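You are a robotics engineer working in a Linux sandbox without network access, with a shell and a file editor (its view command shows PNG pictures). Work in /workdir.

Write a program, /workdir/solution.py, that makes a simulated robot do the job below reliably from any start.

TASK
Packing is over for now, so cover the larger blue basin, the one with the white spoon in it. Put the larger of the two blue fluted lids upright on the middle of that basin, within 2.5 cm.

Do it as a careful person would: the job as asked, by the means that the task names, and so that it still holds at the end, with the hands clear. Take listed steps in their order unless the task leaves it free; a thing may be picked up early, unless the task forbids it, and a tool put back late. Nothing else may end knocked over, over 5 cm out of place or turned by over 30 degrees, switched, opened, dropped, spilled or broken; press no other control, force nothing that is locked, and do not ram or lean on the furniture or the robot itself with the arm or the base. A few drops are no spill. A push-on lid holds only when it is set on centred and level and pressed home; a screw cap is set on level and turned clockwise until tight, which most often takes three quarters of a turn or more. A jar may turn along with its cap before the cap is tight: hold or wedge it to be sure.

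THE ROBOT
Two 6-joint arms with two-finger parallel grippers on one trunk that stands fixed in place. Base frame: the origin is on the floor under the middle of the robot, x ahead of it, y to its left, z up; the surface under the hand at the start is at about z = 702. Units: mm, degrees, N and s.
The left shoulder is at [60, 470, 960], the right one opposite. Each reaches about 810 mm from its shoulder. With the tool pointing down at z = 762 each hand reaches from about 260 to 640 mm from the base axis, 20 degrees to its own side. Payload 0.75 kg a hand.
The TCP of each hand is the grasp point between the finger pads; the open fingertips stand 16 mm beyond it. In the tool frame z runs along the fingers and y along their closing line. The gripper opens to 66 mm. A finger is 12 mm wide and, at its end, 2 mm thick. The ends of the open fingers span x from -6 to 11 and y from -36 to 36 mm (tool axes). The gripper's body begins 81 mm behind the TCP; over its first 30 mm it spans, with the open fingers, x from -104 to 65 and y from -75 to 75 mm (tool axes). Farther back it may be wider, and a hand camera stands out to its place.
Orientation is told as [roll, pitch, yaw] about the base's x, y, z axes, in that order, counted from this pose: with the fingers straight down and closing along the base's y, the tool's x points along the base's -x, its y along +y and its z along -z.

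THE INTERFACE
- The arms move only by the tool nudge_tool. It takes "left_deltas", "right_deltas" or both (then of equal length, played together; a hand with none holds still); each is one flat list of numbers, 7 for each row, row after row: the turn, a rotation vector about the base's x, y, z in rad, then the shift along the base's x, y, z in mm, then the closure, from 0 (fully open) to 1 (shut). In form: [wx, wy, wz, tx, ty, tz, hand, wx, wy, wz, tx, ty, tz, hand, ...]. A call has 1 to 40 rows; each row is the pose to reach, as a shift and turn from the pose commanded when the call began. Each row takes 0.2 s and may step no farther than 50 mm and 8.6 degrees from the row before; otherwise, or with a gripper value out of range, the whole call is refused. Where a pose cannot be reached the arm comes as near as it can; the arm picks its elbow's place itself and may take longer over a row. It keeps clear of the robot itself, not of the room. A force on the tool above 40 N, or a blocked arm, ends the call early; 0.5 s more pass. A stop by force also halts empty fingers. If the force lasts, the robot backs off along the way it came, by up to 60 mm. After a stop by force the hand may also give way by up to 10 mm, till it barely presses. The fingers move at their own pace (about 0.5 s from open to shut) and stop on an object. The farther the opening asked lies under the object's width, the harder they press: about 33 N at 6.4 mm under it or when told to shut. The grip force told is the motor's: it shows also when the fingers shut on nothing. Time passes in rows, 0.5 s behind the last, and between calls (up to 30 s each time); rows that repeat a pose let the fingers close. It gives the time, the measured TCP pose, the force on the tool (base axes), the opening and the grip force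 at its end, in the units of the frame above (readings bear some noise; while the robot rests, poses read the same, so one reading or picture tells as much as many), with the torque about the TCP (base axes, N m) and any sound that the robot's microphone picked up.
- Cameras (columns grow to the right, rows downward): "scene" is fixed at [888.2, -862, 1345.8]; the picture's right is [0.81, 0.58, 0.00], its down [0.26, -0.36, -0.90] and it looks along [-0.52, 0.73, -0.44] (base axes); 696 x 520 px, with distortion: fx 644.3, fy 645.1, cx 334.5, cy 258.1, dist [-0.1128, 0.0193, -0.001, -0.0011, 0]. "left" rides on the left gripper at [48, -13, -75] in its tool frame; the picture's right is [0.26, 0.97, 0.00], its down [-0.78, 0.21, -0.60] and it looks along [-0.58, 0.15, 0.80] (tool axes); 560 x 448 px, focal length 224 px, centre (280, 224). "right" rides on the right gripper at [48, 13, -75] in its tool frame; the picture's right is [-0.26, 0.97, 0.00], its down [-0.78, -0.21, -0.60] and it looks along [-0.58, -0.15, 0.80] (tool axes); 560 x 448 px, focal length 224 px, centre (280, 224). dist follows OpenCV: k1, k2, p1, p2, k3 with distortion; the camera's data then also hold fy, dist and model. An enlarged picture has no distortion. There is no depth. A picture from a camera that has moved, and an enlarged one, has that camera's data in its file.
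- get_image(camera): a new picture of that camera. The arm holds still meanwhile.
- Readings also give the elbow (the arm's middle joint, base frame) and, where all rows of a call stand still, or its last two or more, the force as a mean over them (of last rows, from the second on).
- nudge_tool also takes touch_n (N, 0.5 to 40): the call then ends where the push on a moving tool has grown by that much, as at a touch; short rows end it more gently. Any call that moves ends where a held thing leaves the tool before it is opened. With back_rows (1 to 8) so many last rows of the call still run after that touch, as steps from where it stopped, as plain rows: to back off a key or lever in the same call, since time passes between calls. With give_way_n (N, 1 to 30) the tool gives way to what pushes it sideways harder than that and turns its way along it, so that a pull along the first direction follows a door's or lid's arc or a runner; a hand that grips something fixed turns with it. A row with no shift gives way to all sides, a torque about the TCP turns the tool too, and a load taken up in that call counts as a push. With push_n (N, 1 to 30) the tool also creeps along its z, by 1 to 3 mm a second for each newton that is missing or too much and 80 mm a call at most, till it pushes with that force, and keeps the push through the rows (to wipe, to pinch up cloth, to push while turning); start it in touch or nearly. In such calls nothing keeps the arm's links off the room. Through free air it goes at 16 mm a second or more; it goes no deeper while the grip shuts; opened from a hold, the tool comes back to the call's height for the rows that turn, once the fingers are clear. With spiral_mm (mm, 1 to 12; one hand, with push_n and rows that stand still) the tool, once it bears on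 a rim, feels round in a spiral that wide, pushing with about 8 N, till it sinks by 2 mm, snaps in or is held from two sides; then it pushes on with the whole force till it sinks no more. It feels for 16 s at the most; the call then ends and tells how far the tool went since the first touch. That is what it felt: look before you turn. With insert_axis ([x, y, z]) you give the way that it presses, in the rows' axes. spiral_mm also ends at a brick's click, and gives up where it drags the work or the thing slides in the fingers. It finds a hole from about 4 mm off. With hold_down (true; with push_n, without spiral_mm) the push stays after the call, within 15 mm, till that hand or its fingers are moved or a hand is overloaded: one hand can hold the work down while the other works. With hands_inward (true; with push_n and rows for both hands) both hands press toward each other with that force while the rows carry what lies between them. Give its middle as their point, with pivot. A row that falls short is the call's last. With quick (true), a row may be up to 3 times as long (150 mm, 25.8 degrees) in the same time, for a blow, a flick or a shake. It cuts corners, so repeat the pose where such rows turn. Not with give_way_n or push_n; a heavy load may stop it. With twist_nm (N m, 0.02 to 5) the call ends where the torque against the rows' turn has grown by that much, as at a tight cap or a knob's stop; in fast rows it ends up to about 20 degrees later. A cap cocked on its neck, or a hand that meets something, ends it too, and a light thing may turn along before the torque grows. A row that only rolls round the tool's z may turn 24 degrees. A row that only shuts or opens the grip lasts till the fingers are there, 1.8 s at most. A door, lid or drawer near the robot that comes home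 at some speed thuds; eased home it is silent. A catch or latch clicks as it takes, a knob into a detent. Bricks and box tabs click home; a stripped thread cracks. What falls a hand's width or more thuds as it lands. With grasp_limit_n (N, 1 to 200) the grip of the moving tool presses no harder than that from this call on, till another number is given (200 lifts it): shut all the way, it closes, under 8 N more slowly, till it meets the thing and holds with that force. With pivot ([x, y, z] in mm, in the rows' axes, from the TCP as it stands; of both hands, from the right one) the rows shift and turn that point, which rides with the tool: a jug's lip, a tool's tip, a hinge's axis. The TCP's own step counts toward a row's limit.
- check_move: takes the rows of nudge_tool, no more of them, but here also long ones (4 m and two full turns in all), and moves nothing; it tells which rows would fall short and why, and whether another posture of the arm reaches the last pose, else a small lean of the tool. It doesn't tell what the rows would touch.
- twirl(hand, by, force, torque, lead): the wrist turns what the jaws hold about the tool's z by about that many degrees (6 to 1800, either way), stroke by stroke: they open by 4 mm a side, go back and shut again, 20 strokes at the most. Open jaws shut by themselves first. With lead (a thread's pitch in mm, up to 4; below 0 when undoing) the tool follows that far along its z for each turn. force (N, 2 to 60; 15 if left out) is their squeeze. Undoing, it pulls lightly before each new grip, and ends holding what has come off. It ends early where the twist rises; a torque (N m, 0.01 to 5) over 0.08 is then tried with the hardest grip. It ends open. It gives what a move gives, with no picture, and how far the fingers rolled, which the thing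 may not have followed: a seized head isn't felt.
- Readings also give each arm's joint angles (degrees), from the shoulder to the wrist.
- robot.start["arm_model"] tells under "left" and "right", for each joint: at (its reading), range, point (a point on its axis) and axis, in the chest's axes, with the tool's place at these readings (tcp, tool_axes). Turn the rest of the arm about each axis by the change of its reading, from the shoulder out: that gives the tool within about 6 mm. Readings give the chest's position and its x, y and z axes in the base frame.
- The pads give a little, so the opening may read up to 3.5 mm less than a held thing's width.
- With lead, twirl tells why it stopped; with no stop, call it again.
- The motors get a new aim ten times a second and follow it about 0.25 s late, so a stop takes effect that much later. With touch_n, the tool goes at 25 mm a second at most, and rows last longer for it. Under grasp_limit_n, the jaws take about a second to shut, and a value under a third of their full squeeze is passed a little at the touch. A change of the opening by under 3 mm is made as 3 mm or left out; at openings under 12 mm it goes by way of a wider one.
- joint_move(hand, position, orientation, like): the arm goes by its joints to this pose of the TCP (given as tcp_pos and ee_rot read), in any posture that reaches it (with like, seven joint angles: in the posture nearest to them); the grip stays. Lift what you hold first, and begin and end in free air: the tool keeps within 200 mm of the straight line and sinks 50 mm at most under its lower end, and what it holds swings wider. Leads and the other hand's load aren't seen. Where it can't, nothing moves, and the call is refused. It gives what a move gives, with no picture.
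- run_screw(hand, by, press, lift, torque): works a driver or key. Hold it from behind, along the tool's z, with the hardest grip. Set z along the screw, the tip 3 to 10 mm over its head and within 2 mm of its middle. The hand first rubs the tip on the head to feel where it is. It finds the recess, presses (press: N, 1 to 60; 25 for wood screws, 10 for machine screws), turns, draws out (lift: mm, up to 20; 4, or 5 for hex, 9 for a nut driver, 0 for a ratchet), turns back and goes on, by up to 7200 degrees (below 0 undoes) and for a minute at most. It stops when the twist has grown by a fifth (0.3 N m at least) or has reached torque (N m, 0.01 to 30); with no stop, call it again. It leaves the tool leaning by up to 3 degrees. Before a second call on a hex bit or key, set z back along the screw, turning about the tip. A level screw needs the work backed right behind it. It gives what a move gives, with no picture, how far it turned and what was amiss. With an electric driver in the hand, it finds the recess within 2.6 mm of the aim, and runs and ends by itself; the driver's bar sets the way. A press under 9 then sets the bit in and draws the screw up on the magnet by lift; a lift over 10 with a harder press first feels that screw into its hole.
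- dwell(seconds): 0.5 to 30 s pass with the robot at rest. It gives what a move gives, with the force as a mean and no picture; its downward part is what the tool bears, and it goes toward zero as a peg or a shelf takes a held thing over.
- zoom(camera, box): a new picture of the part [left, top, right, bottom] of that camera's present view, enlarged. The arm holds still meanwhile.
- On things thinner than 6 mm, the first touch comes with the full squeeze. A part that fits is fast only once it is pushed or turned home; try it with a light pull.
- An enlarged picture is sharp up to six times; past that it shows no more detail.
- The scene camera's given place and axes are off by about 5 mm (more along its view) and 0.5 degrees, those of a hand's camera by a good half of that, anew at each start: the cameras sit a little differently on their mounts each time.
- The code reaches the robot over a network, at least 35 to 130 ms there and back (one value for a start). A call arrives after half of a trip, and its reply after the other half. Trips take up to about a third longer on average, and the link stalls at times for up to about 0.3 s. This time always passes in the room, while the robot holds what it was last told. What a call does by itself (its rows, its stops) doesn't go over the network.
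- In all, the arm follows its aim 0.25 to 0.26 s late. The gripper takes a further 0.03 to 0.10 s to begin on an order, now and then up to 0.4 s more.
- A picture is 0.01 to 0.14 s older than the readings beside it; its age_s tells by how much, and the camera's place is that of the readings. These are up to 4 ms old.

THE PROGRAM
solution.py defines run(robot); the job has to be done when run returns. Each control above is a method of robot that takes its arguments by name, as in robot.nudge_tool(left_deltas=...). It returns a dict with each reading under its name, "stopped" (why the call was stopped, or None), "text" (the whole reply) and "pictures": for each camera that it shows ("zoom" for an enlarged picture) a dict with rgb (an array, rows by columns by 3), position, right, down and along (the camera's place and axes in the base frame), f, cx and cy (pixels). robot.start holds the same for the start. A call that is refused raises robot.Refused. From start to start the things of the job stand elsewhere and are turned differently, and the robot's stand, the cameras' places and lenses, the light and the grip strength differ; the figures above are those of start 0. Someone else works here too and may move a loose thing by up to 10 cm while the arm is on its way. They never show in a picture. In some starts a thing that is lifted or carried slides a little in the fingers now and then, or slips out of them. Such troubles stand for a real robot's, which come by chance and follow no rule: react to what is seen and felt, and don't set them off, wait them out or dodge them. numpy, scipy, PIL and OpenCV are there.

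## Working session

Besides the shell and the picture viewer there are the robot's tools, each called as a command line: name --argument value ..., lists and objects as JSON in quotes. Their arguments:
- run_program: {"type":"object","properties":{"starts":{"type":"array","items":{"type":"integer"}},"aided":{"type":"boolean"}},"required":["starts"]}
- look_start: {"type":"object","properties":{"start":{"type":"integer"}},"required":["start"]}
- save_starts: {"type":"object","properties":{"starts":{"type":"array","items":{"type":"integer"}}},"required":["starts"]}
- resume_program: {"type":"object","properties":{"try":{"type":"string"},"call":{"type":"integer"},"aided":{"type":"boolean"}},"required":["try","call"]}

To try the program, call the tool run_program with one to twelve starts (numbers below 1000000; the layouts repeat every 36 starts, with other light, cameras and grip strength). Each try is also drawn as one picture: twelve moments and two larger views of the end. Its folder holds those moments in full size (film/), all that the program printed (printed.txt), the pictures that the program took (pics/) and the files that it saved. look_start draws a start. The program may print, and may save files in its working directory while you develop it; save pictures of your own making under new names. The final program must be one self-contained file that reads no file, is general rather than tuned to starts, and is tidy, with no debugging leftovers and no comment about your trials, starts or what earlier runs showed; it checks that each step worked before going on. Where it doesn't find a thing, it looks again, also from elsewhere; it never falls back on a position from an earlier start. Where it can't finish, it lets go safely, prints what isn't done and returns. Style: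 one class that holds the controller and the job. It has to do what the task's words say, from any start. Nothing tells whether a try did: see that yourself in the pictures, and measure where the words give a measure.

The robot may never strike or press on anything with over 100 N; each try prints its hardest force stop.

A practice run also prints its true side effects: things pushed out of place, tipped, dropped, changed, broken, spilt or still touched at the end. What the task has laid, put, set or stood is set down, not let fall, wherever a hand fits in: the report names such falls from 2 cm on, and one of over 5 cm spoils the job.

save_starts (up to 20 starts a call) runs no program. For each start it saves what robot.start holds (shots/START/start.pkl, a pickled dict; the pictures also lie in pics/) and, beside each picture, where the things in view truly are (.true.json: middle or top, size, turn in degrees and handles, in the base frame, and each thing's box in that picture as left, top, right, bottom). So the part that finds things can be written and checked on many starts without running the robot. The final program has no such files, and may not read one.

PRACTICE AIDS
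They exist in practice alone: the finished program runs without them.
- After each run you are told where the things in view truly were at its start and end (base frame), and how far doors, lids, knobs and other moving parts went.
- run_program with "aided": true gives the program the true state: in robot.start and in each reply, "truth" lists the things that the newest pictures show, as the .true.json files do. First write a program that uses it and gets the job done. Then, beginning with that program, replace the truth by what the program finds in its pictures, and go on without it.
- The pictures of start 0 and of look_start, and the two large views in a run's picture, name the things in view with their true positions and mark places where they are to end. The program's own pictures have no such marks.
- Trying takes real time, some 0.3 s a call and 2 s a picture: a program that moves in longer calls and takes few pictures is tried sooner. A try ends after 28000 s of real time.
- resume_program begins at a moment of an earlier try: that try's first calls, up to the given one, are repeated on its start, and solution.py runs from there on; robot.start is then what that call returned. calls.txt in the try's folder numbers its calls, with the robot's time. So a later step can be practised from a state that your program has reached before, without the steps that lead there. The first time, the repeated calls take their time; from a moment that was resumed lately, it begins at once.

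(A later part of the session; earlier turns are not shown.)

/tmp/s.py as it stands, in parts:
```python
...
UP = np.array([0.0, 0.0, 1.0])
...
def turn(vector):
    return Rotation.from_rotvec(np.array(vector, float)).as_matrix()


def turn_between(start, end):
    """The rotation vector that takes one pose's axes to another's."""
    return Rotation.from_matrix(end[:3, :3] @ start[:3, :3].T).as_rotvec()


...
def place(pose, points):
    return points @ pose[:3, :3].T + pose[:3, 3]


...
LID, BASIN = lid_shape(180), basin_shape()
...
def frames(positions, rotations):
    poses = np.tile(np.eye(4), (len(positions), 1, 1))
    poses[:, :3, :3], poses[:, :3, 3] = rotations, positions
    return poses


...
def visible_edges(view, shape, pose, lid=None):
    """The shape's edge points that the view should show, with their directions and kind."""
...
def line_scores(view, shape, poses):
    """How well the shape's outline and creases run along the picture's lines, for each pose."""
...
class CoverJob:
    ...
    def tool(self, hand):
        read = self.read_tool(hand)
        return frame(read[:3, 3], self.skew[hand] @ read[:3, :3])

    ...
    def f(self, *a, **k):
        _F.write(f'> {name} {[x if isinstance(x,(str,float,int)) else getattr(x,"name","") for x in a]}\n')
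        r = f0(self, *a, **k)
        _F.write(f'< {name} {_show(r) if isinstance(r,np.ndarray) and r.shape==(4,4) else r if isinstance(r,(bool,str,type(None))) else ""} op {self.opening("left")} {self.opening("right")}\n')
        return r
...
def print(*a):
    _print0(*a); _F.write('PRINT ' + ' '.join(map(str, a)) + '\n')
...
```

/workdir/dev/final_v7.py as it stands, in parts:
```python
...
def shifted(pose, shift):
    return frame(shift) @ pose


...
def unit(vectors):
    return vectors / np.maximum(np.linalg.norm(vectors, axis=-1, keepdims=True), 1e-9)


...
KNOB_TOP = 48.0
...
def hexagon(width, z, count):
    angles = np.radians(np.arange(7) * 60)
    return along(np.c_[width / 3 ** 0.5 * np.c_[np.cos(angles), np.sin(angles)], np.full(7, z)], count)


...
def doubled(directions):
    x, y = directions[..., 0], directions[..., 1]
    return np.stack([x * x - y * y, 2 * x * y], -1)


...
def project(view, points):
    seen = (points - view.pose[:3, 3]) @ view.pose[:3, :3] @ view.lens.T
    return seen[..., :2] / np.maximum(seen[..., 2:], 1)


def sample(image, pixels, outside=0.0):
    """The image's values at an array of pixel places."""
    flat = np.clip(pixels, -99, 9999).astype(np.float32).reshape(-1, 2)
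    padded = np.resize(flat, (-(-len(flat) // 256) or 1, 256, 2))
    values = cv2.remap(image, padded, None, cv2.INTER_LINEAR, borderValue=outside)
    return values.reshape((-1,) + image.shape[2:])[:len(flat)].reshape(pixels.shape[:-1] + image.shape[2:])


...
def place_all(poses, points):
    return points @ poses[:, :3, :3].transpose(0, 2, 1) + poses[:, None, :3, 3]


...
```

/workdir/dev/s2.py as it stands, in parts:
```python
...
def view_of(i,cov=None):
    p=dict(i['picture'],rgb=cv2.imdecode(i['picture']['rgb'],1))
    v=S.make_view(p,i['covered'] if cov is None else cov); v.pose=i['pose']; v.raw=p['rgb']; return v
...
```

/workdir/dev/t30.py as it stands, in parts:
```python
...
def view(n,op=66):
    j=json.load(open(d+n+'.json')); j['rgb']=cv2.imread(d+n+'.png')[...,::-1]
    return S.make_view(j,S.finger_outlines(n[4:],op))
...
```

View /tmp/s4.png

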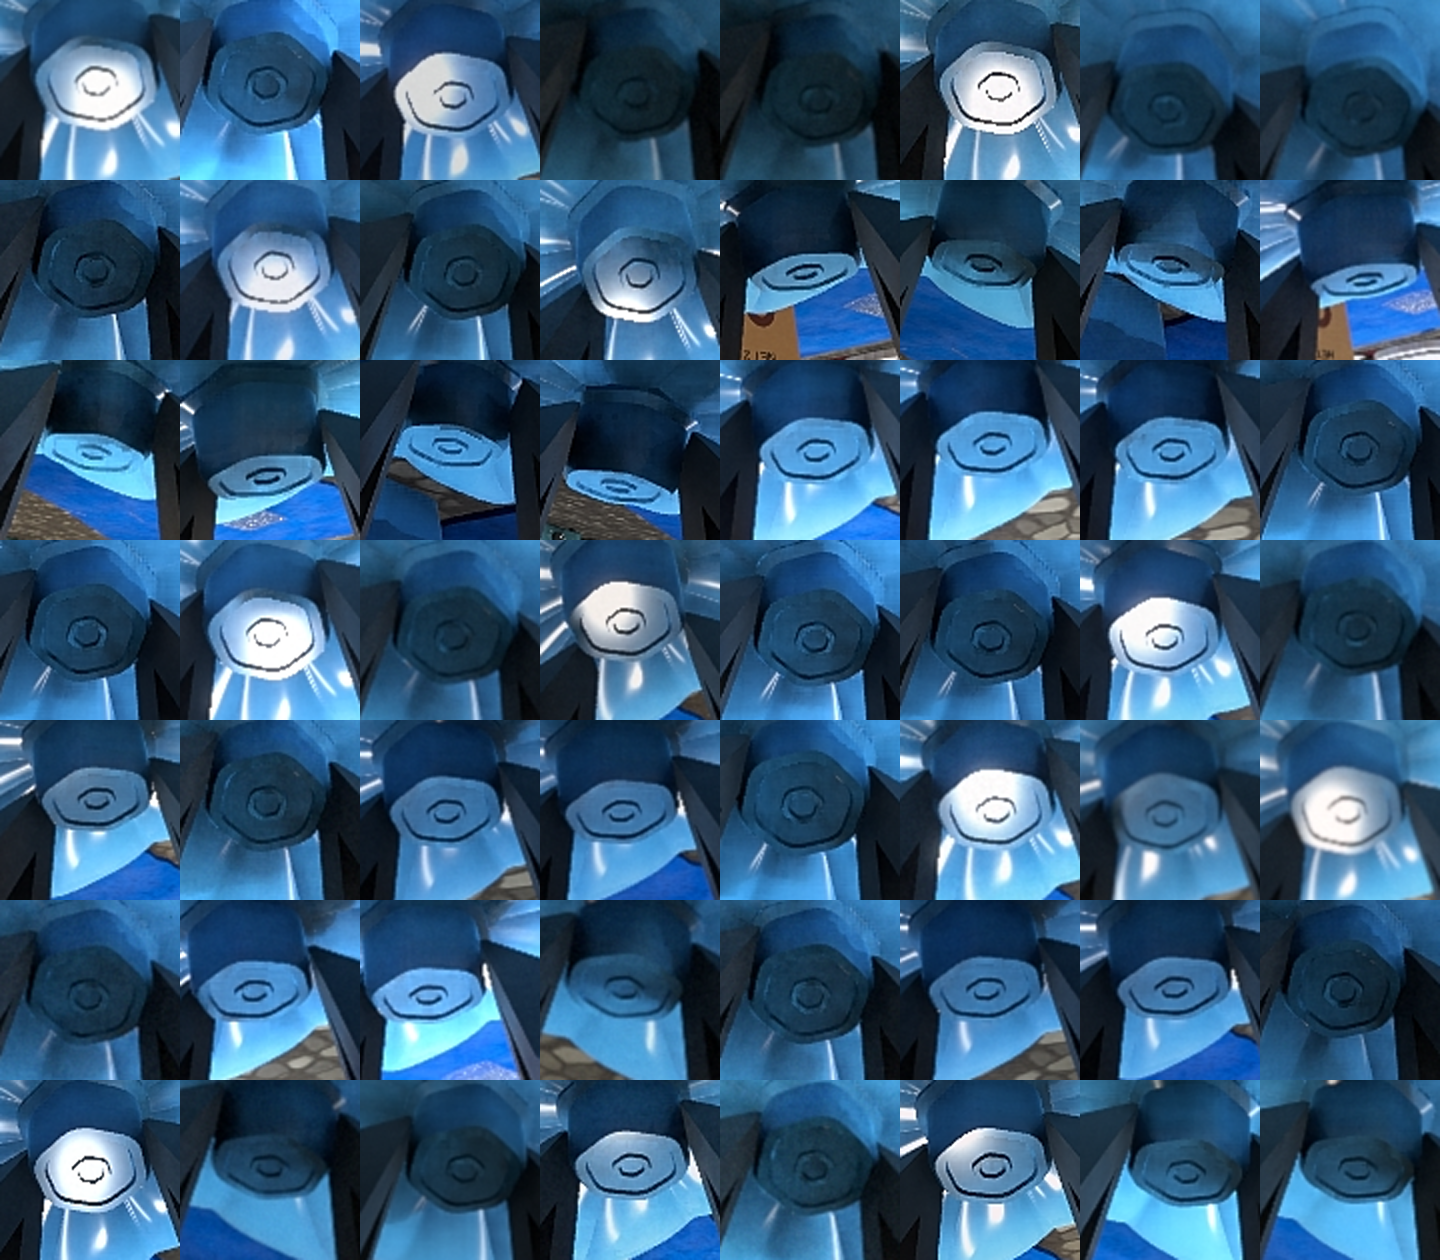

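```bash
cd /workdir && cat > dev/s5.py <<'P'
import pickle,sys,time,numpy as np,cv2
sys.path.insert(0,'/workdir/dev')
from s2 import *
from final_v7 import *
SHUT=[[(0,448),(0,195),(80,182),(160,180),(250,158),(258,165),(250,200),(222,290),(170,448)],
      [(314,170),(324,168),(405,240),(500,262),(560,330),(560,448),(340,448),(314,300)]]
def cov(hand): return [[(x if hand=='left' else 559-x,y) for x,y in p] for p in SHUT]
def marks(w1=18,w2=6.5): return [np.vstack(c) for c in zip(hexagon(w1,KNOB_TOP,24),hexagon(w2,KNOB_TOP,12))]
def run_along(view,lines,points,directions,poses):
    pixels,ahead=(project(view,place_all(poses,points+step*directions)) for step in (0,0.3))
    return -(sample(lines,pixels)*doubled(unit(ahead-pixels))).sum(2).mean(1)
if __name__=='__main__':
    res={}
    slides=np.array(list(product(np.arange(-5,5.1,.5),np.arange(-4,4.1,.5),[0])))
    V=[(view_of(e['items'][0],cov(e['hand'])),e['items'][0]) for e in eps]
    for w1,w2 in [(16,6),(17,5.5),(18,6),(19,6.5),(20,7),(21,7.5),(22,8)]:
        M=marks(w1,w2); a=[];b=[]
        for v,i in V:
            poses=np.array([shifted(i['before'],i['tool'][:3,:3]@s) for s in slides])
            L=cv2.GaussianBlur(v.lines,(0,0),0.8)
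            a.append(run_along(v,L,M[0][:24],M[1][:24],poses).max()); b.append(run_along(v,L,M[0][24:],M[1][24:],poses).max())
        print(w1,np.mean(a).round(3),w2,np.mean(b).round(3))
P
python3 dev/s5.py
```

```text
16 0.596 6 0.609
17 0.64 5.5 0.571
18 0.677 6 0.609
19 0.703 6.5 0.622
20 0.698 7 0.606
21 0.676 7.5 0.601
22 0.63 8 0.601
```

```bash
cd /workdir && cat > dev/s6.py <<'P'
import pickle,sys,time,numpy as np,cv2
sys.path.insert(0,'/workdir/dev')
from s5 import *
np.set_printoptions(precision=1,suppress=True,linewidth=220)
M=marks(19,6.5)
def knob_scores(view,poses): return run_along(view,cv2.GaussianBlur(view.lines,(0,0),0.8),*M,poses)
def new_slide(view,tool,gripped,lid,W=0.5,margin=0.04,dbg=None):
    slides=np.array(list(product(np.arange(-5,5.1,.5),range(-3,4),range(-3,13))))@tool[:3,:3].T
    poses=frames(gripped[:3,3]+slides,gripped[:3,:3])
    ks=knob_scores(view,poses); top=np.argsort(-ks)[:30]
    swings=turn(np.radians([yaw*UP+tilt*tool[:3,1] for yaw,tilt in product(range(-12,13,2),range(-12,13,2))]))@gripped[:3,:3]
    poses=np.vstack([[lid]]+[frames(knob-KNOB_TOP*swings[:,:,2],swings) for knob in place_all(poses[top],KNOB_TOP*UP[None])[:,0]])
    a,b=line_scores(view,LID,poses),knob_scores(view,poses); s=a+W*b; k=s.argmax()
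    if dbg is not None: dbg.append((a[0],b[0],a[k],b[k],poses[k]))
    return poses[k] if s[k]>s[0]+margin else lid
if __name__=='__main__':
  out={}
  for k,e in enumerate(eps):
    it=e['items']; g=np.linalg.inv(it[0]['tool'])@it[0]['before']; held=g; line=[]
    for j,i in enumerate(it):
        v=view_of(i,cov(e['hand'])); T=i['tool']; dbg=[]; t0=time.time()
        new=new_slide(v,T,T@g,T@held,dbg=dbg); held=np.linalg.inv(T)@new
        a0,b0,a1,b1,p=dbg[0]; out[k,j]=p
        kn=lambda P:place(np.linalg.inv(T)@P,KNOB_TOP*UP)
        d=kn(p)-kn(T@g); r=np.degrees(turn_between(T@g,p))
        tz=i['truth']['centre'][2]-T[2,3]-(it[0]['truth']['centre'][2]-it[0]['tool'][2,3])
        line.append('%.0f,%.0f,%.0f y%.0f t%.0f (%.0f) %.2f>%.2f/%.1f>%.1f'%(*d,r[2],r@T[:3,1],tz,a0,a1,b0,b1))
    print(k,e['hand'][0],'%.0f'%np.degrees(np.arccos(-it[0]['tool'][2,2])),' | '.join(line[:5]),flush=True)
  print(time.time()-t0); pickle.dump(out,open('/tmp/s6.pkl','wb'))
P
python3 dev/s6.py
```

```text
0 r 7 0,2,4 y-0 t-4 (0) 0.20>0.29/0.3>0.7 | 1,2,2 y-0 t-2 (0) 0.28>0.29/0.6>0.7 | 1,1,-0 y-0 t-2 (2) 0.27>0.30/0.4>0.7 | 2,2,-1 y0 t-2 (-3) 0.26>0.28/0.6>0.7 | 2,1,0 y-0 t-2 (-2) 0.29>0.28/0.7>0.7
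1 l 0 -2,-1,4 y-0 t-2 (0) 0.28>0.31/0.4>0.6 | 2,-2,-0 y-0 t-2 (-0) 0.30>0.29/0.5>0.6 | -1,-1,3 y-0 t-2 (-0) 0.28>0.30/0.6>0.6 | 2,-2,-0 y0 t-2 (0) 0.27>0.27/0.6>0.6 | 2,-1,-0 y0 t-2 (1) 0.26>0.28/0.6>0.6
2 r 15 -0,2,4 y0 t-4 (0) 0.20>0.30/0.2>0.7 | 0,3,3 y0 t-4 (-0) 0.30>0.31/0.6>0.7 | -1,2,5 y0 t-4 (-1) 0.28>0.29/0.7>0.7 | -0,2,5 y-0 t-4 (-0) 0.29>0.29/0.6>0.6 | 2,3,-1 y0 t-2 (1) 0.28>0.28/0.6>0.7
3 l 0 -2,1,4 y0 t-2 (0) 0.25>0.29/0.5>0.6 | -2,1,4 y-0 t-2 (0) 0.27>0.29/0.5>0.6 | -2,1,4 y0 t-2 (0) 0.27>0.28/0.6>0.6 | -2,1,4 y0 t-2 (0) 0.29>0.29/0.5>0.5 | -3,1,4 y0 t-2 (1) 0.30>0.31/0.5>0.5
4 l 0 -1,2,1 y0 t0 (0) 0.23>0.27/0.4>0.5 | -4,2,4 y-0 t-2 (0) 0.27>0.28/0.4>0.5 | -5,2,6 y0 t0 (0) 0.27>0.26/0.5>0.5 | -4,2,4 y-0 t-2 (1) 0.30>0.30/0.5>0.5 | -4,2,4 y-0 t-2 (0) 0.29>0.30/0.5>0.5
5 r 8 -2,3,1 y0 t-2 (0) 0.14>0.28/0.0>0.6 | -4,3,5 y0 t-4 (0) 0.27>0.26/0.6>0.6 | -2,3,1 y-0 t-2 (0) 0.28>0.28/0.6>0.6 | -2,3,0 y-0 t-2 (2) 0.26>0.27/0.6>0.7 | -5,3,5 y0 t-2 (2) 0.27>0.27/0.6>0.7
6 l 0 1,3,0 y-0 t-2 (0) 0.21>0.28/0.2>0.6 | 0,3,1 y0 t0 (0) 0.28>0.28/0.5>0.6 | 0,3,1 y0 t0 (0) 0.30>0.30/0.6>0.6 | -3,3,4 y-6 t4 (-0) 0.13>0.26/0.5>0.5 | 1,3,1 y-8 t4 (0) 0.24>0.26/0.4>0.6
7 l 1 -1,3,4 y-0 t-2 (0) 0.22>0.30/0.3>0.5 | -1,3,4 y-0 t-2 (1) 0.28>0.29/0.5>0.6 | -1,3,4 y-0 t-2 (0) 0.27>0.27/0.6>0.6 | -1,3,4 y-0 t-2 (1) 0.31>0.31/0.6>0.6 | 0,2,1 y0 t0 (0) 0.28>0.26/0.5>0.6
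8 l 1 -0,-0,-0 y-0 t-2 (0) 0.22>0.30/0.6>0.6 | 0,-0,-0 y-0 t-2 (1) 0.27>0.28/0.6>0.6 | -0,-0,0 y-0 t-2 (1) 0.28>0.28/0.6>0.6 | -0,-0,-2 y-0 t-2 (0) 0.27>0.28/0.5>0.6 | -0,-0,-0 y0 t-2 (1) 0.26>0.30/0.5>0.6
9 r 8 -3,3,2 y0 t-4 (0) 0.12>0.28/0.1>0.5 | -2,3,1 y0 t-4 (0) 0.28>0.30/0.6>0.6 | -2,3,1 y0 t-4 (-0) 0.27>0.29/0.6>0.6 | -5,3,5 y0 t-6 (-1) 0.26>0.27/0.6>0.6 | -5,3,4 y0 t-6 (-0) 0.27>0.28/0.5>0.6
10 l 0 1,2,1 y-0 t-2 (0) 0.27>0.31/0.4>0.6 | -0,3,1 y0 t0 (1) 0.30>0.31/0.6>0.6 | 1,2,1 y0 t-2 (1) 0.29>0.29/0.6>0.6 | 0,3,1 y0 t0 (-0) 0.30>0.31/0.6>0.6 | -0,3,1 y0 t0 (1) 0.29>0.32/0.6>0.6
11 r 8 1,3,-0 y-0 t-4 (0) 0.13>0.27/0.1>0.6 | -0,3,1 y-0 t-2 (-0) 0.26>0.26/0.6>0.6 | -1,3,3 y-2 t-4 (-0) 0.25>0.26/0.6>0.6 | -3,3,6 y-0 t-4 (1) 0.27>0.27/0.5>0.6 | -3,3,6 y-0 t-4 (-0) 0.26>0.28/0.6>0.6
12 r 35 -3,-2,3 y-0 t2 (0) 0.24>0.29/0.6>0.7 | -3,-2,3 y-0 t2 (1) 0.29>0.29/0.6>0.6 | -2,-2,2 y-0 t2 (0) 0.28>0.28/0.6>0.6 | -0,-1,0 y2 t-0 (-1) 0.24>0.29/0.6>0.7 | 0,-1,-1 y2 t-2 (-0) 0.27>0.28/0.6>0.7
13 l 35 -0,-1,-1 y-0 t-2 (0) 0.23>0.27/0.5>0.6 | -1,-0,-0 y-0 t-2 (0) 0.26>0.28/0.6>0.6 | -1,0,0 y0 t-2 (2) 0.26>0.27/0.5>0.6 | 2,-0,3 y-4 t-2 (-3) 0.17>0.25/0.2>0.6 | -0,0,7 y-4 t-6 (-4) 0.24>0.27/0.5>0.6
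14 l 35 -0,-1,1 y-0 t-2 (0) 0.25>0.26/0.5>0.6 | 1,-1,-0 y0 t-2 (-0) 0.27>0.27/0.6>0.6 | 1,-1,-0 y0 t-2 (-0) 0.24>0.26/0.6>0.6 | 2,-1,-2 y-0 t-4 (-0) 0.23>0.26/0.5>0.5 | -3,-0,7 y2 t-4 (-1) 0.25>0.23/0.5>0.6
15 r 42 -3,2,2 y-0 t4 (0) 0.23>0.31/0.4>0.5 | -3,2,2 y0 t4 (0) 0.31>0.31/0.5>0.5 | -3,2,2 y0 t4 (1) 0.31>0.31/0.5>0.5 | -3,2,3 y0 t6 (-2) 0.33>0.34/0.5>0.5 | -4,2,4 y0 t6 (-2) 0.32>0.33/0.5>0.5
16 l 35 -2,-0,-0 y0 t-2 (0) 0.16>0.26/0.4>0.6 | -2,-0,-0 y-0 t-2 (-0) 0.25>0.25/0.7>0.7 | -2,-0,1 y0 t-2 (-2) 0.26>0.27/0.6>0.6 | -4,0,2 y0 t0 (-3) 0.14>0.25/0.5>0.6 | -5,0,4 y-0 t2 (-3) 0.24>0.26/0.6>0.6
17 r 36 -3,-3,4 y-0 t6 (0) 0.20>0.28/0.5>0.6 | -2,-3,3 y-0 t4 (-1) 0.27>0.27/0.6>0.6 | -2,-3,3 y-2 t4 (-0) 0.28>0.28/0.6>0.7 | -2,-3,2 y-2 t2 (0) 0.28>0.28/0.6>0.6 | -2,-3,4 y-2 t4 (0) 0.26>0.28/0.6>0.6
18 l 35 -3,-1,5 y-2 t6 (0) 0.20>0.26/0.5>0.6 | -3,-1,5 y-2 t6 (-0) 0.26>0.27/0.6>0.6 | -2,0,4 y-2 t4 (-1) 0.25>0.28/0.6>0.6 | -4,-0,4 y0 t2 (-11) 0.15>0.26/0.5>0.6 | -4,-1,2 y0 t-4 (-11) 0.18>0.25/0.6>0.6
19 l 42 -0,-1,2 y-4 t6 (0) 0.24>0.24/0.5>0.6 | -2,-1,5 y0 t6 (-2) 0.24>0.25/0.6>0.6 | -2,-1,5 y0 t6 (-9) 0.22>0.25/0.6>0.6 | 0,-2,0 y0 t0 (-8) 0.22>0.24/0.6>0.6 | -1,-1,2 y0 t2 (-11) 0.24>0.25/0.6>0.6
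20 r 22 -1,0,-2 y-0 t-4 (0) 0.17>0.26/0.6>0.7 | -3,-1,2 y0 t-6 (0) 0.26>0.28/0.7>0.7 | -3,-1,2 y0 t-6 (0) 0.26>0.27/0.7>0.7
21 r 22 -2,2,0 y-2 t-4 (0) 0.16>0.26/0.4>0.7 | -1,2,-1 y0 t-2 (-0) 0.25>0.26/0.7>0.7 | -2,2,1 y-2 t-4 (-0) 0.27>0.27/0.7>0.7 | -3,3,3 y-0 t-6 (0) 0.26>0.28/0.7>0.6 | 0,3,-2 y0 t-4 (1) 0.26>0.26/0.7>0.7
22 r 22 0,0,-1 y0 t-4 (0) 0.22>0.27/0.7>0.7
23 l 0 0,-1,-1 y-0 t-2 (0) 0.23>0.32/0.6>0.6 | -0,-1,0 y-0 t-2 (-0) 0.31>0.32/0.6>0.6
24 l 0 -2,0,-0 y0 t0 (0) 0.29>0.32/0.5>0.6 | 0,-1,0 y0 t0 (0) 0.30>0.30/0.4>0.6 | -0,0,0 y0 t0 (0) 0.29>0.31/0.6>0.6 | -2,0,0 y0 t0 (-0) 0.27>0.31/0.5>0.6 | -3,-0,3 y-0 t-2 (-0) 0.31>0.32/0.6>0.6
25 r 7 0,-0,-1 y-0 t-2 (0) 0.28>0.29/0.7>0.7 | 0,-1,-1 y0 t-2 (1) 0.27>0.28/0.7>0.7 | 1,-1,-1 y-0 t-2 (0) 0.29>0.31/0.6>0.7 | 0,-1,-1 y-0 t-2 (0) 0.30>0.29/0.7>0.7 | -0,-1,-1 y-0 t-2 (0) 0.29>0.28/0.7>0.7
26 l 0 -1,1,0 y-0 t-2 (0) 0.24>0.29/0.6>0.6 | 0,1,-0 y0 t-2 (-0) 0.29>0.30/0.6>0.6 | -1,1,-0 y-0 t-2 (0) 0.30>0.30/0.6>0.6 | -1,1,-1 y-0 t-2 (1) 0.30>0.29/0.6>0.6 | -3,2,5 y-0 t-2 (1) 0.29>0.28/0.6>0.6
27 r 23 1,0,4 y-0 t-4 (0) 0.22>0.28/0.3>0.7 | -0,-1,6 y-0 t-6 (0) 0.25>0.29/0.7>0.7 | 1,-1,4 y-0 t-6 (0) 0.26>0.28/0.7>0.7 | -0,-1,4 y-0 t-6 (2) 0.28>0.28/0.7>0.7 | 3,-0,-2 y-2 t-6 (2) 0.27>0.28/0.6>0.7
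28 l 1 -2,-1,0 y-0 t-2 (0) 0.18>0.32/0.3>0.6 | -1,-1,-0 y-0 t-2 (0) 0.30>0.30/0.6>0.6
29 l 0 -2,-1,4 y-0 t-2 (0) 0.25>0.30/0.5>0.6 | 0,-2,-1 y-0 t-2 (1) 0.29>0.31/0.6>0.6 | -3,-1,4 y-0 t-2 (1) 0.30>0.31/0.6>0.6 | -3,-1,5 y-0 t-2 (0) 0.29>0.30/0.5>0.5 | -3,-2,3 y-0 t-2 (0) 0.29>0.32/0.5>0.5
30 r 15 -5,-0,7 y0 t-4 (0) 0.16>0.29/0.5>0.7 | -3,1,7 y-4 t-4 (-4) 0.15>0.31/0.2>0.7 | -1,1,3 y-6 t-4 (-5) 0.29>0.30/0.7>0.7 | -1,1,4 y-6 t-2 (-5) 0.29>0.28/0.7>0.7 | -1,1,4 y-6 t-2 (-5) 0.29>0.29/0.7>0.7
31 l 1 -0,-1,0 y-0 t-2 (0) 0.25>0.30/0.6>0.6 | -3,-1,4 y-0 t-2 (0) 0.28>0.30/0.6>0.6 | -3,-1,4 y-0 t-2 (-0) 0.32>0.32/0.6>0.6 | -1,-1,-0 y-0 t-2 (-1) 0.29>0.27/0.5>0.6 | -1,-2,0 y0 t0 (-0) 0.29>0.26/0.5>0.6
32 r 26 -3,-1,5 y-0 t-6 (0) 0.18>0.28/0.7>0.6 | -2,-0,4 y0 t-6 (-0) 0.29>0.30/0.6>0.6 | -1,-0,-0 y-0 t-4 (-0) 0.27>0.26/0.6>0.7 | -3,-1,5 y-0 t-6 (2) 0.30>0.30/0.7>0.7 | -3,-1,7 y-0 t4 (2) 0.29>0.30/0.6>0.6
33 l 1 -1,-0,0 y-0 t-2 (0) 0.22>0.28/0.4>0.5 | -4,-0,4 y-0 t-2 (-1) 0.27>0.29/0.5>0.5 | -1,-1,-1 y0 t-2 (-0) 0.25>0.26/0.5>0.6 | -0,-1,-1 y-0 t-2 (-1) 0.26>0.28/0.5>0.6 | 0,-1,0 y0 t-2 (-1) 0.27>0.27/0.6>0.6
34 r 22 -1,-2,-0 y-0 t-4 (0) 0.21>0.29/0.5>0.7 | 0,-1,-1 y-0 t-4 (0) 0.28>0.29/0.7>0.7
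35 r 26 -1,-2,2 y-0 t-6 (0) 0.23>0.27/0.5>0.7 | 0,-2,-2 y-0 t-4 (0) 0.29>0.28/0.6>0.7 | -3,-3,3 y-0 t-6 (0) 0.29>0.29/0.6>0.7 | 0,-2,-2 y-0 t-4 (2) 0.28>0.27/0.7>0.7 | 1,-2,-2 y-0 t-4 (2) 0.28>0.28/0.7>0.7
36 l 0 -1,-3,4 y-2 t-2 (0) 0.13>0.26/0.2>0.6 | -2,-3,5 y-2 t-2 (1) 0.26>0.26/0.6>0.6 | -2,-3,6 y-2 t-2 (0) 0.25>0.26/0.6>0.6 | -3,-3,7 y-0 t-2 (-0) 0.26>0.27/0.5>0.5 | -0,-3,2 y-0 t-2 (0) 0.26>0.27/0.6>0.6
37 r 15 -5,1,5 y0 t-4 (0) 0.12>0.30/0.3>0.7 | -4,1,5 y-0 t-4 (0) 0.30>0.30/0.7>0.7 | -3,1,1 y-0 t-2 (-1) 0.30>0.29/0.7>0.7 | -2,1,0 y0 t-2 (-1) 0.28>0.26/0.7>0.7 | -2,1,-0 y-0 t-2 (-1) 0.29>0.28/0.7>0.7
38 r 15 -2,-3,3 y0 t0 (0) 0.21>0.29/0.4>0.7 | -1,-3,2 y-0 t-2 (-1) 0.29>0.28/0.6>0.7 | 0,-3,3 y-2 t-4 (-4) 0.22>0.31/0.1>0.6 | 1,-2,4 y-2 t-4 (-4) 0.29>0.29/0.6>0.6 | 1,-3,4 y-6 t-4 (-8) 0.18>0.30/0.6>0.7
39 r 14 3,-0,2 y-0 t-4 (0) 0.21>0.30/0.0>0.7 | 3,-0,2 y-0 t-2 (0) 0.28>0.30/0.7>0.7 | 3,0,0 y-0 t-4 (1) 0.27>0.30/0.7>0.7 | 4,0,6 y-6 t-4 (-8) 0.12>0.32/0.3>0.7 | 4,-1,7 y-6 t-4 (-8) 0.31>0.31/0.7>0.7
40 l 1 1,-2,-0 y-0 t-2 (0) 0.19>0.28/0.3>0.5 | 1,-2,-0 y-0 t-2 (0) 0.26>0.26/0.5>0.5 | 1,-2,-0 y0 t-2 (0) 0.28>0.28/0.5>0.5 | 1,-2,1 y0 t-2 (1) 0.28>0.28/0.5>0.6 | 0,-2,0 y0 t-2 (0) 0.28>0.28/0.5>0.5
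41 r 26 -1,-3,3 y-0 t-6 (0) 0.24>0.28/0.3>0.6 | -2,-3,4 y-0 t-6 (1) 0.28>0.29/0.6>0.6 | -1,-3,4 y-0 t-6 (-0) 0.28>0.30/0.6>0.6 | -1,-3,4 y-0 t-6 (2) 0.26>0.28/0.6>0.6 | 1,-3,-3 y2 t-4 (2) 0.25>0.27/0.6>0.7
42 r 29 2,-3,-3 y-0 t-4 (0) 0.24>0.27/0.3>0.6 | 1,-3,-2 y0 t-4 (0) 0.26>0.28/0.6>0.6 | 2,-3,-3 y-0 t-4 (-1) 0.25>0.25/0.7>0.7 | 1,-3,-2 y-0 t-4 (2) 0.27>0.28/0.6>0.6 | 1,-3,-3 y-0 t-4 (2) 0.27>0.27/0.6>0.6
43 l 21 -0,-2,1 y0 t-4 (0) 0.17>0.25/0.3>0.5 | -0,-2,1 y0 t-4 (0) 0.25>0.25/0.5>0.5 | -1,-1,2 y0 t-4 (-0) 0.25>0.24/0.5>0.5 | -1,-2,0 y0 t-4 (-0) 0.25>0.26/0.5>0.6 | -0,-2,1 y0 t-4 (0) 0.24>0.25/0.4>0.6
44 l 0 -1,-3,0 y-0 t-2 (0) 0.14>0.29/0.2>0.6 | 0,-3,-1 y-0 t-2 (0) 0.28>0.28/0.5>0.6 | 0,-3,-0 y-0 t-2 (0) 0.29>0.29/0.5>0.5 | -0,-3,0 y-0 t-2 (1) 0.28>0.29/0.5>0.5 | 0,-3,0 y-0 t-2 (1) 0.28>0.28/0.5>0.5
45 r 26 -3,-1,3 y-0 t-6 (0) 0.18>0.30/0.6>0.6 | -3,-1,3 y-0 t-6 (0) 0.31>0.31/0.6>0.6
46 r 26 -3,-2,4 y-0 t-6 (0) 0.20>0.28/0.6>0.7 | -1,-1,-0 y-0 t-4 (1) 0.28>0.28/0.7>0.7 | -1,-1,0 y-0 t-4 (0) 0.28>0.28/0.7>0.7 | -1,-1,0 y-0 t-4 (3) 0.30>0.28/0.7>0.7 | -1,-1,-0 y-0 t-4 (2) 0.29>0.28/0.7>0.7
47 l 0 1,-2,-0 y-0 t-2 (0) 0.25>0.31/0.4>0.6 | 1,-2,-1 y0 t-2 (1) 0.30>0.30/0.5>0.6 | 1,-2,0 y-0 t-2 (0) 0.30>0.30/0.6>0.6 | -0,-2,1 y0 t0 (0) 0.30>0.31/0.5>0.6 | -0,-1,1 y0 t0 (0) 0.30>0.31/0.5>0.6
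48 r 15 -1,2,0 y-0 t-2 (0) 0.17>0.31/0.6>0.7 | -1,2,-0 y-0 t-2 (0) 0.31>0.31/0.7>0.7 | -1,2,-0 y0 t-2 (-0) 0.29>0.29/0.7>0.7 | 0,2,-2 y-0 t-4 (1) 0.30>0.28/0.7>0.7 | -1,2,-0 y-0 t-2 (1) 0.30>0.30/0.7>0.7
49 l 22 -5,1,4 y-2 t-4 (0) 0.13>0.23/0.4>0.6 | -4,1,4 y-0 t-6 (-1) 0.23>0.23/0.6>0.6 | -5,1,4 y-0 t-6 (-2) 0.24>0.24/0.6>0.6 | -2,1,-1 y-0 t-4 (-2) 0.22>0.20/0.5>0.6 | -5,1,5 y-0 t-4 (-1) 0.23>0.25/0.5>0.6
50 l 8 1,3,-2 y0 t-2 (0) 0.21>0.27/0.2>0.6 | 0,3,-1 y0 t-2 (1) 0.26>0.27/0.6>0.6 | 0,3,-1 y-0 t-2 (0) 0.26>0.27/0.7>0.6 | 1,3,-2 y0 t-2 (1) 0.28>0.28/0.6>0.6 | 1,3,-1 y-0 t-2 (2) 0.28>0.29/0.6>0.6
51 r 22 -1,-1,-1 y0 t-4 (0) 0.18>0.27/0.6>0.7 | -0,-1,-1 y0 t-4 (-0) 0.29>0.29/0.7>0.7 | -1,-1,-0 y0 t-4 (-0) 0.28>0.28/0.7>0.7 | -4,-2,5 y0 t-4 (-0) 0.28>0.30/0.7>0.7 | -3,-2,6 y0 t-4 (-1) 0.28>0.30/0.7>0.7
52 l 1 -1,-3,0 y-0 t-2 (0) 0.11>0.28/0.3>0.6 | -2,-1,2 y-0 t-2 (-1) 0.28>0.28/0.5>0.6 | -3,-1,1 y-0 t-2 (-0) 0.28>0.27/0.5>0.6 | -2,-3,-1 y-0 t-2 (0) 0.29>0.29/0.5>0.6 | -1,-3,-1 y-0 t-2 (1) 0.27>0.26/0.5>0.6
53 r 22 -1,-1,5 y-0 t-4 (0) 0.25>0.31/0.6>0.7 | -2,-1,6 y-0 t-4 (0) 0.29>0.29/0.7>0.7 | -1,-1,5 y-0 t-4 (0) 0.28>0.29/0.7>0.7 | -1,-1,6 y-0 t-4 (2) 0.28>0.30/0.7>0.7 | -1,-1,6 y-0 t-4 (2) 0.29>0.29/0.7>0.7
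54 l 21 -5,2,4 y-0 t-4 (0) 0.14>0.27/0.1>0.6 | -5,3,4 y-0 t-4 (1) 0.26>0.29/0.5>0.6 | -4,3,4 y-0 t-4 (2) 0.30>0.30/0.6>0.6 | -4,3,4 y-0 t-4 (1) 0.30>0.30/0.6>0.6 | -4,3,4 y-0 t-4 (1) 0.30>0.30/0.5>0.6
55 l 21 -5,3,6 y-0 t-4 (0) 0.20>0.25/0.5>0.6 | -3,3,5 y0 t-4 (-0) 0.24>0.24/0.5>0.6 | -4,3,9 y-0 t-4 (-4) 0.23>0.28/0.1>0.6 | -3,3,9 y-0 t-4 (-4) 0.29>0.29/0.6>0.6 | -5,3,11 y0 t6 (-3) 0.25>0.23/0.5>0.6
56 r 7 -0,3,1 y-0 t-2 (0) 0.14>0.26/0.2>0.7 | -0,3,-0 y-0 t-2 (0) 0.27>0.27/0.6>0.7 | 0,3,11 y-0 t-2 (-9) 0.07>0.29/0.1>0.6 | 1,3,10 y0 t-2 (-9) 0.28>0.29/0.6>0.6 | -0,3,10 y-0 t-2 (-10) 0.30>0.31/0.6>0.6
0.3192877769470215
```

```bash
cd /workdir && cat > dev/s7.py <<'P'
import pickle,sys,time,numpy as np,cv2
sys.path.insert(0,'/workdir/dev')
from s5 import *
np.set_printoptions(precision=1,suppress=True,linewidth=220)
M=marks(19,6.5)
def new_slide(view,tool,gripped,lid,W=0.5,margin=0.09,dbg=None,step=2):
    inv=np.linalg.inv(gripped)
    points,directions,outer=visible_edges(view,LID,gripped)
    keep=np.flatnonzero(~outer|(np.arange(len(outer))%step==0))
    E=place(inv,points[keep]),directions[keep]@inv[:3,:3].T
    L=cv2.GaussianBlur(view.lines,(0,0),0.8)
    drops=np.arange(0,13)
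    slides=np.array([tool[:3,:2]@s-d*UP for s in product(np.arange(-4,4.1,1),np.arange(-4,4.1,1)) for d in drops])
    poses=frames(gripped[:3,3]+slides,gripped[:3,:3])
    ks=run_along(view,L,*M,poses); top=np.argsort(-ks)[:20]
    swings=turn(np.radians([yaw*UP+tilt*tool[:3,1] for yaw,tilt in product(range(-12,13,2),range(-12,13,2))]))@gripped[:3,:3]
    poses=np.vstack([[lid]]+[frames(knob-KNOB_TOP*swings[:,:,2],swings) for knob in place_all(poses[top],KNOB_TOP*UP[None])[:,0]])
    a,b=run_along(view,view.soft_lines,*E,poses),run_along(view,L,*M,poses); s=a+W*b; k=s.argmax()
    if dbg is not None: dbg.append((a[0],b[0],a[k],b[k],poses[k]))
    return poses[k] if s[k]>s[0]+margin else lid
if __name__=='__main__':
  out={}
  for k,e in enumerate(eps):
    it=e['items']; g=np.linalg.inv(it[0]['tool'])@it[0]['before']; held=g; line=[]
    for j,i in enumerate(it):
        v=view_of(i,cov(e['hand'])); T=i['tool']; dbg=[]; t0=time.time(); last=T@held
        new=new_slide(v,T,T@g,last,dbg=dbg); held=np.linalg.inv(T)@new
        a0,b0,a1,b1,p=dbg[0]; out[k,j]=new
        kn=lambda P:place(P,KNOB_TOP*UP)
        d=kn(p)-kn(T@g); r=np.degrees(turn_between(T@g,p))
        tz=i['truth']['centre'][2]-T[2,3]-(it[0]['truth']['centre'][2]-it[0]['tool'][2,3])
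        line.append('%sz%.0f(%.0f) y%.0f t%.0f +%.2f'%('*' if new is not last else '',d[2],tz,r[2],r@T[:3,1],a1-a0+.5*(b1-b0)))
    print(k,e['hand'][0],'%.0f'%np.degrees(np.arccos(-it[0]['tool'][2,2])),' | '.join(line[:6]).replace('-0 ','0 ').replace('-0(','0(').replace('-0)','0)').replace('0.','.'),flush=True)
  print(time.time()-t0); pickle.dump(out,open('/tmp/s7.pkl','wb'))
P
python3 dev/s7.py
```

```text
0 r 7 *z-4(0) y0 t0 +.32 | z-3(0) y0 t0 +.02 | *z-1(2) y0 t0 +.13 | z-5(-3) y0 t4 +.07 | z-4(-2) y0 t2 +.00
1 l 0 *z-3(0) y0 t2 +.20 | z-5(0) y0 t4 +.07 | z-3(0) y0 t2 +.00 | z-3(0) y0 t2 +.00 | z-4(1) y0 t-4 +.02
2 r 15 *z-4(0) y0 t2 +.41 | z-3(0) y0 t0 +.01 | z-2(-1) y0 t0 +.01 | z-3(0) y0 t0 +.01 | z-2(1) y0 t0 +.01 | z-3(2) y0 t0 +.03
3 l 0 *z-4(0) y0 t-2 +.10 | z-3(0) y0 t2 +.02 | z-3(0) y0 t2 +.04 | z-7(0) y0 t0 +.00 | z-7(1) y0 t0 +.01
4 l 0 *z-4(0) y0 t4 +.17 | z-2(0) y0 t2 +.04 | z-4(0) y0 t4 +.00 | z-3(1) y0 t-2 +.03 | z-4(0) y0 t-2 +.01
5 r 8 *z-2(0) y0 t0 +.55 | z-3(0) y0 t0 +.00 | z-2(0) y0 t0 +.05 | z-2(2) y0 t2 +.06 | z-1(2) y0 t0 +.05
6 l 0 *z-1(0) y0 t0 +.29 | z-1(0) y0 t0 +.00 | z-1(0) y0 t0 +.00 | *z-8(0) y-8 t12 +.24 | z-5(0) y-6 t4 +.07 | z-8(-1) y-4 t4 +.06
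7 l 1 *z-4(0) y0 t4 +.30 | z-8(1) y0 t6 +.01 | z-4(0) y0 t4 +.00 | z-7(1) y0 t6 +.03 | z-3(0) y0 t2 +.04 | z-3(0) y0 t2 +.03
8 l 1 *z-1(0) y0 t0 +.12 | z0(1) y0 t-2 +.02 | z-2(1) y0 t2 +.03 | z-1(0) y0 t0 +.04 | z-1(1) y0 t0 +.00 | z-2(1) y0 t2 +.02
9 r 8 *z-1(0) y0 t-2 +.58 | z-2(0) y0 t0 +.02 | z-2(0) y0 t-2 +.02 | z-1(-1) y0 t-2 +.00 | z0(0) y0 t-2 +.01 | z-1(0) y0 t-2 +.01
10 l 0 *z-1(0) y0 t-2 +.17 | z-1(1) y0 t0 +.02 | z-5(1) y0 t-2 +.02 | z-5(0) y0 t2 +.03 | z-7(1) y0 t6 +.05
11 r 8 *z-5(0) y0 t2 +.57 | z-5(0) y0 t2 +.00 | z-3(0) y0 t0 +.02 | z-2(1) y0 t0 +.03 | z-4(0) y0 t2 +.02 | z-2(1) y0 t0 +.03
12 r 35 *z0(0) y0 t0 +.12 | z0(1) y0 t0 +.00 | z0(0) y0 t0 +.00 | *z-1(-1) y2 t2 +.09 | z0(0) y2 t2 +.00
13 l 35 *z1(0) y0 t-2 +.16 | z0(0) y0 t0 +.06 | z-1(2) y0 t0 +.08 | *z-5(-3) y-4 t0 +.44 | z-6(-4) y-4 t2 +.02 | z-5(-3) y-4 t0 +.00
14 l 35 *z-1(0) y-2 t2 +.14 | z-1(0) y0 t0 +.03 | z-1(0) y0 t0 +.07 | *z0(0) y0 t-2 +.10 | z-1(-1) y0 t0 +.08
15 r 42 *z1(0) y-2 t0 +.23 | z1(0) y-2 t0 +.02 | z2(1) y-2 t0 +.05 | z1(-2) y0 t2 +.03 | z1(-2) y-2 t0 +.03
16 l 35 *z0(0) y-2 t2 +.31 | z1(0) y0 t-2 +.01 | z1(-2) y0 t-2 +.06 | *z1(-3) y0 t-2 +.18 | z1(-3) y0 t-2 +.00
17 r 36 *z0(0) y0 t2 +.25 | z-1(-1) y0 t4 +.01 | z-1(0) y0 t4 +.03 | z0(0) y0 t2 +.01 | z-2(0) y0 t4 +.02
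18 l 35 *z0(0) y0 t0 +.20 | z-2(0) y0 t2 +.01 | z-2(-1) y0 t2 +.04 | *z0(-11) y0 t0 +.20 | *z1(-11) y-2 t-2 +.15
19 l 42 z-2(0) y0 t2 +.03 | z0(-2) y0 t0 +.04 | *z0(-9) y0 t0 +.15 | z0(-8) y0 t0 +.03 | z-1(-11) y0 t2 +.08 | z0(-11) y0 t0 +.07
20 r 22 *z0(0) y0 t-2 +.29 | z-1(0) y0 t0 +.00 | z-1(0) y0 t-2 +.01
21 r 22 *z-1(0) y0 t0 +.39 | z-1(0) y0 t0 +.00 | z-1(0) y0 t0 +.00 | z-1(0) y0 t0 +.00 | z-1(1) y0 t0 +.00
22 r 22 *z-2(0) y0 t2 +.10
23 l 0 *z-2(0) y0 t0 +.17 | z-4(0) y0 t2 +.04
24 l 0 z-1(0) y0 t0 +.06 | *z-6(0) y0 t4 +.09 | z-3(0) y0 t2 +.05 | z-4(0) y0 t4 +.06 | z-5(0) y0 t0 +.02
25 r 7 z0(0) y0 t0 +.00 | z-1(1) y0 t0 +.01 | z0(0) y0 t0 +.03 | z-1(0) y0 t2 +.06 | z0(0) y0 t0 +.06
26 l 0 z-2(0) y0 t0 +.08 | *z-1(0) y0 t0 +.10 | z-1(0) y0 t0 +.00 | z-4(1) y0 t4 +.05 | z-5(1) y0 t4 +.04
27 r 23 *z-6(0) y0 t-2 +.22 | z-6(0) y0 t-4 +.03 | z-6(0) y0 t-4 +.02 | z-4(2) y-2 t-2 +.03 | z-3(2) y0 t0 +.03
28 l 1 *z-1(0) y0 t0 +.35 | z-1(0) y0 t0 +.00
29 l 0 *z-2(0) y0 t2 +.14 | z-5(1) y0 t4 +.04 | z-1(1) y0 t0 +.01 | z-5(0) y0 t2 +.01 | z-5(0) y0 t4 +.03
30 r 15 *z-1(0) y0 t0 +.29 | *z-6(-4) y-6 t0 +.55 | z-6(-5) y-6 t0 +.00 | z-5(-5) y-6 t0 +.03 | z-5(-5) y-6 t0 +.01
31 l 1 z-1(0) y0 t0 +.08 | *z0(0) y0 t0 +.16 | z-4(0) y0 t4 +.03 | z-5(-1) y0 t4 +.04 | z-3(0) y0 t2 +.03
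32 r 26 *z-2(0) y0 t0 +.18 | z-2(0) y0 t0 +.02 | z-2(0) y0 t0 +.02 | z-2(2) y0 t0 +.01 | z-2(2) y0 t0 +.01
33 l 1 *z-1(0) y0 t0 +.14 | z-5(-1) y0 t4 +.03 | z-1(0) y0 t0 +.00 | z-1(-1) y0 t0 +.00 | z-2(-1) y0 t0 +.03
34 r 22 *z-2(0) y0 t0 +.18 | z-2(0) y0 t0 +.00
35 r 26 *z-2(0) y0 t2 +.13 | z-2(0) y0 t2 +.00 | z-1(0) y0 t0 +.01 | z-1(2) y0 t0 +.02 | z-1(2) y0 t0 +.03
36 l 0 *z-5(0) y0 t2 +.48 | z-3(1) y0 t0 +.02 | z-5(0) y0 t2 +.02 | *z-4(0) y0 t2 +.09 | z-7(0) y0 t4 +.00
37 r 15 *z-1(0) y0 t0 +.47 | z-2(0) y0 t0 +.02 | z-1(-1) y0 t0 +.00 | z-2(-1) y0 t0 +.05 | z-2(-1) y0 t0 +.04
38 r 15 *z-2(0) y0 t0 +.30 | z-3(-1) y0 t0 +.02 | *z-7(-4) y-2 t0 +.48 | z-7(-4) y-2 t0 +.05 | *z-9(-8) y-6 t0 +.26 | z-8(-8) y-6 t0 +.02
39 r 14 *z-5(0) y0 t0 +.57 | z-5(0) y0 t0 +.00 | z-5(1) y0 t0 +.00 | *z-8(-8) y-4 t0 +.48 | z-9(-8) y-6 t-2 +.03 | z-10(-8) y-6 t-2 +.04
40 l 1 *z-2(0) y0 t0 +.27 | z-3(0) y0 t2 +.02 | z-3(0) y0 t0 +.02 | z-2(1) y0 t0 +.00 | z-4(0) y0 t4 +.07
41 r 26 *z-3(0) y0 t0 +.30 | z-3(1) y0 t0 +.00 | z-3(0) y0 t0 +.00 | z-3(2) y0 t0 +.00 | z-3(2) y0 t0 +.00 | z-3(2) y0 t0 +.00
42 r 29 *z0(0) y0 t-2 +.28 | z0(0) y0 t-2 +.00 | z0(-1) y0 t-2 +.00 | z0(2) y0 t-2 +.00 | z0(2) y0 t-2 +.00
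43 l 21 *z-2(0) y0 t-2 +.14 | z0(0) y0 t2 +.01 | z0(0) y0 t2 +.00 | z-2(0) y0 t-2 +.04 | z-4(0) y0 t0 +.02
44 l 0 *z-5(0) y0 t2 +.40 | z-1(0) y0 t0 +.04 | z-1(0) y0 t0 +.03 | z-1(1) y0 t0 +.05 | z-5(1) y0 t4 +.03
45 r 26 *z-1(0) y0 t0 +.22 | z-2(0) y0 t0 +.02
46 r 26 *z-2(0) y0 t0 +.21 | z-2(1) y0 t0 +.02 | z-2(0) y0 t0 +.03 | z-1(3) y0 t0 +.02 | z-2(2) y0 t0 +.00
47 l 0 *z-4(0) y0 t-4 +.21 | z-2(1) y0 t-4 +.03 | z-1(0) y0 t0 +.01 | z-7(0) y0 t0 +.08 | z-1(0) y0 t0 +.08
48 r 15 *z-1(0) y0 t0 +.29 | z-1(0) y0 t0 +.00 | z-1(0) y0 t0 +.00 | z-1(1) y0 t0 +.00 | z0(1) y0 t0 +.00
49 l 22 *z0(0) y0 t0 +.29 | z0(-1) y0 t0 +.00 | z0(-2) y0 t0 +.00 | z0(-2) y0 t0 +.00 | z0(-1) y0 t0 +.00 | z0(-2) y0 t0 +.02
50 l 8 *z-1(0) y0 t0 +.38 | z-1(1) y0 t0 +.00 | z-1(0) y0 t0 +.00 | z-1(1) y0 t0 +.00 | z-2(2) y0 t0 +.00
51 r 22 *z-2(0) y0 t0 +.15 | z-2(0) y0 t0 +.00 | z-3(0) y0 t0 +.01 | z-3(0) y0 t2 +.01 | z-2(-1) y0 t0 +.00
52 l 1 *z0(0) y0 t-2 +.37 | z-3(-1) y0 t0 +.04 | z-3(0) y0 t0 +.03 | z-4(0) y0 t2 +.01 | z-1(1) y0 t0 +.02
53 r 22 *z-6(0) y0 t-4 +.09 | z-6(0) y0 t-4 +.00 | z-4(0) y0 t2 +.05 | z-3(2) y0 t2 +.06 | z-3(2) y0 t2 +.05 | z-3(3) y0 t2 +.09
54 l 21 *z0(0) y0 t0 +.45 | z1(1) y0 t0 +.01 | z0(2) y0 t0 +.00 | z0(1) y0 t0 +.00 | z-1(1) y0 t0 +.01 | z-1(2) y0 t0 +.03
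55 l 21 z-3(0) y0 t2 +.07 | z-3(0) y0 t2 +.06 | *z-6(-4) y0 t2 +.34 | z-4(-4) y0 t0 +.03 | z-5(-3) y0 t0 +.01 | z-4(-3) y0 t0 +.02
56 r 7 *z-3(0) y0 t0 +.46 | z-5(0) y0 t2 +.01 | *z-10(-9) y0 t-2 +.64 | z-10(-9) y0 t-2 +.00 | z-12(-10) y0 t0 +.02 | z-12(-10) y0 t0 +.02
0.24569058418273926
```

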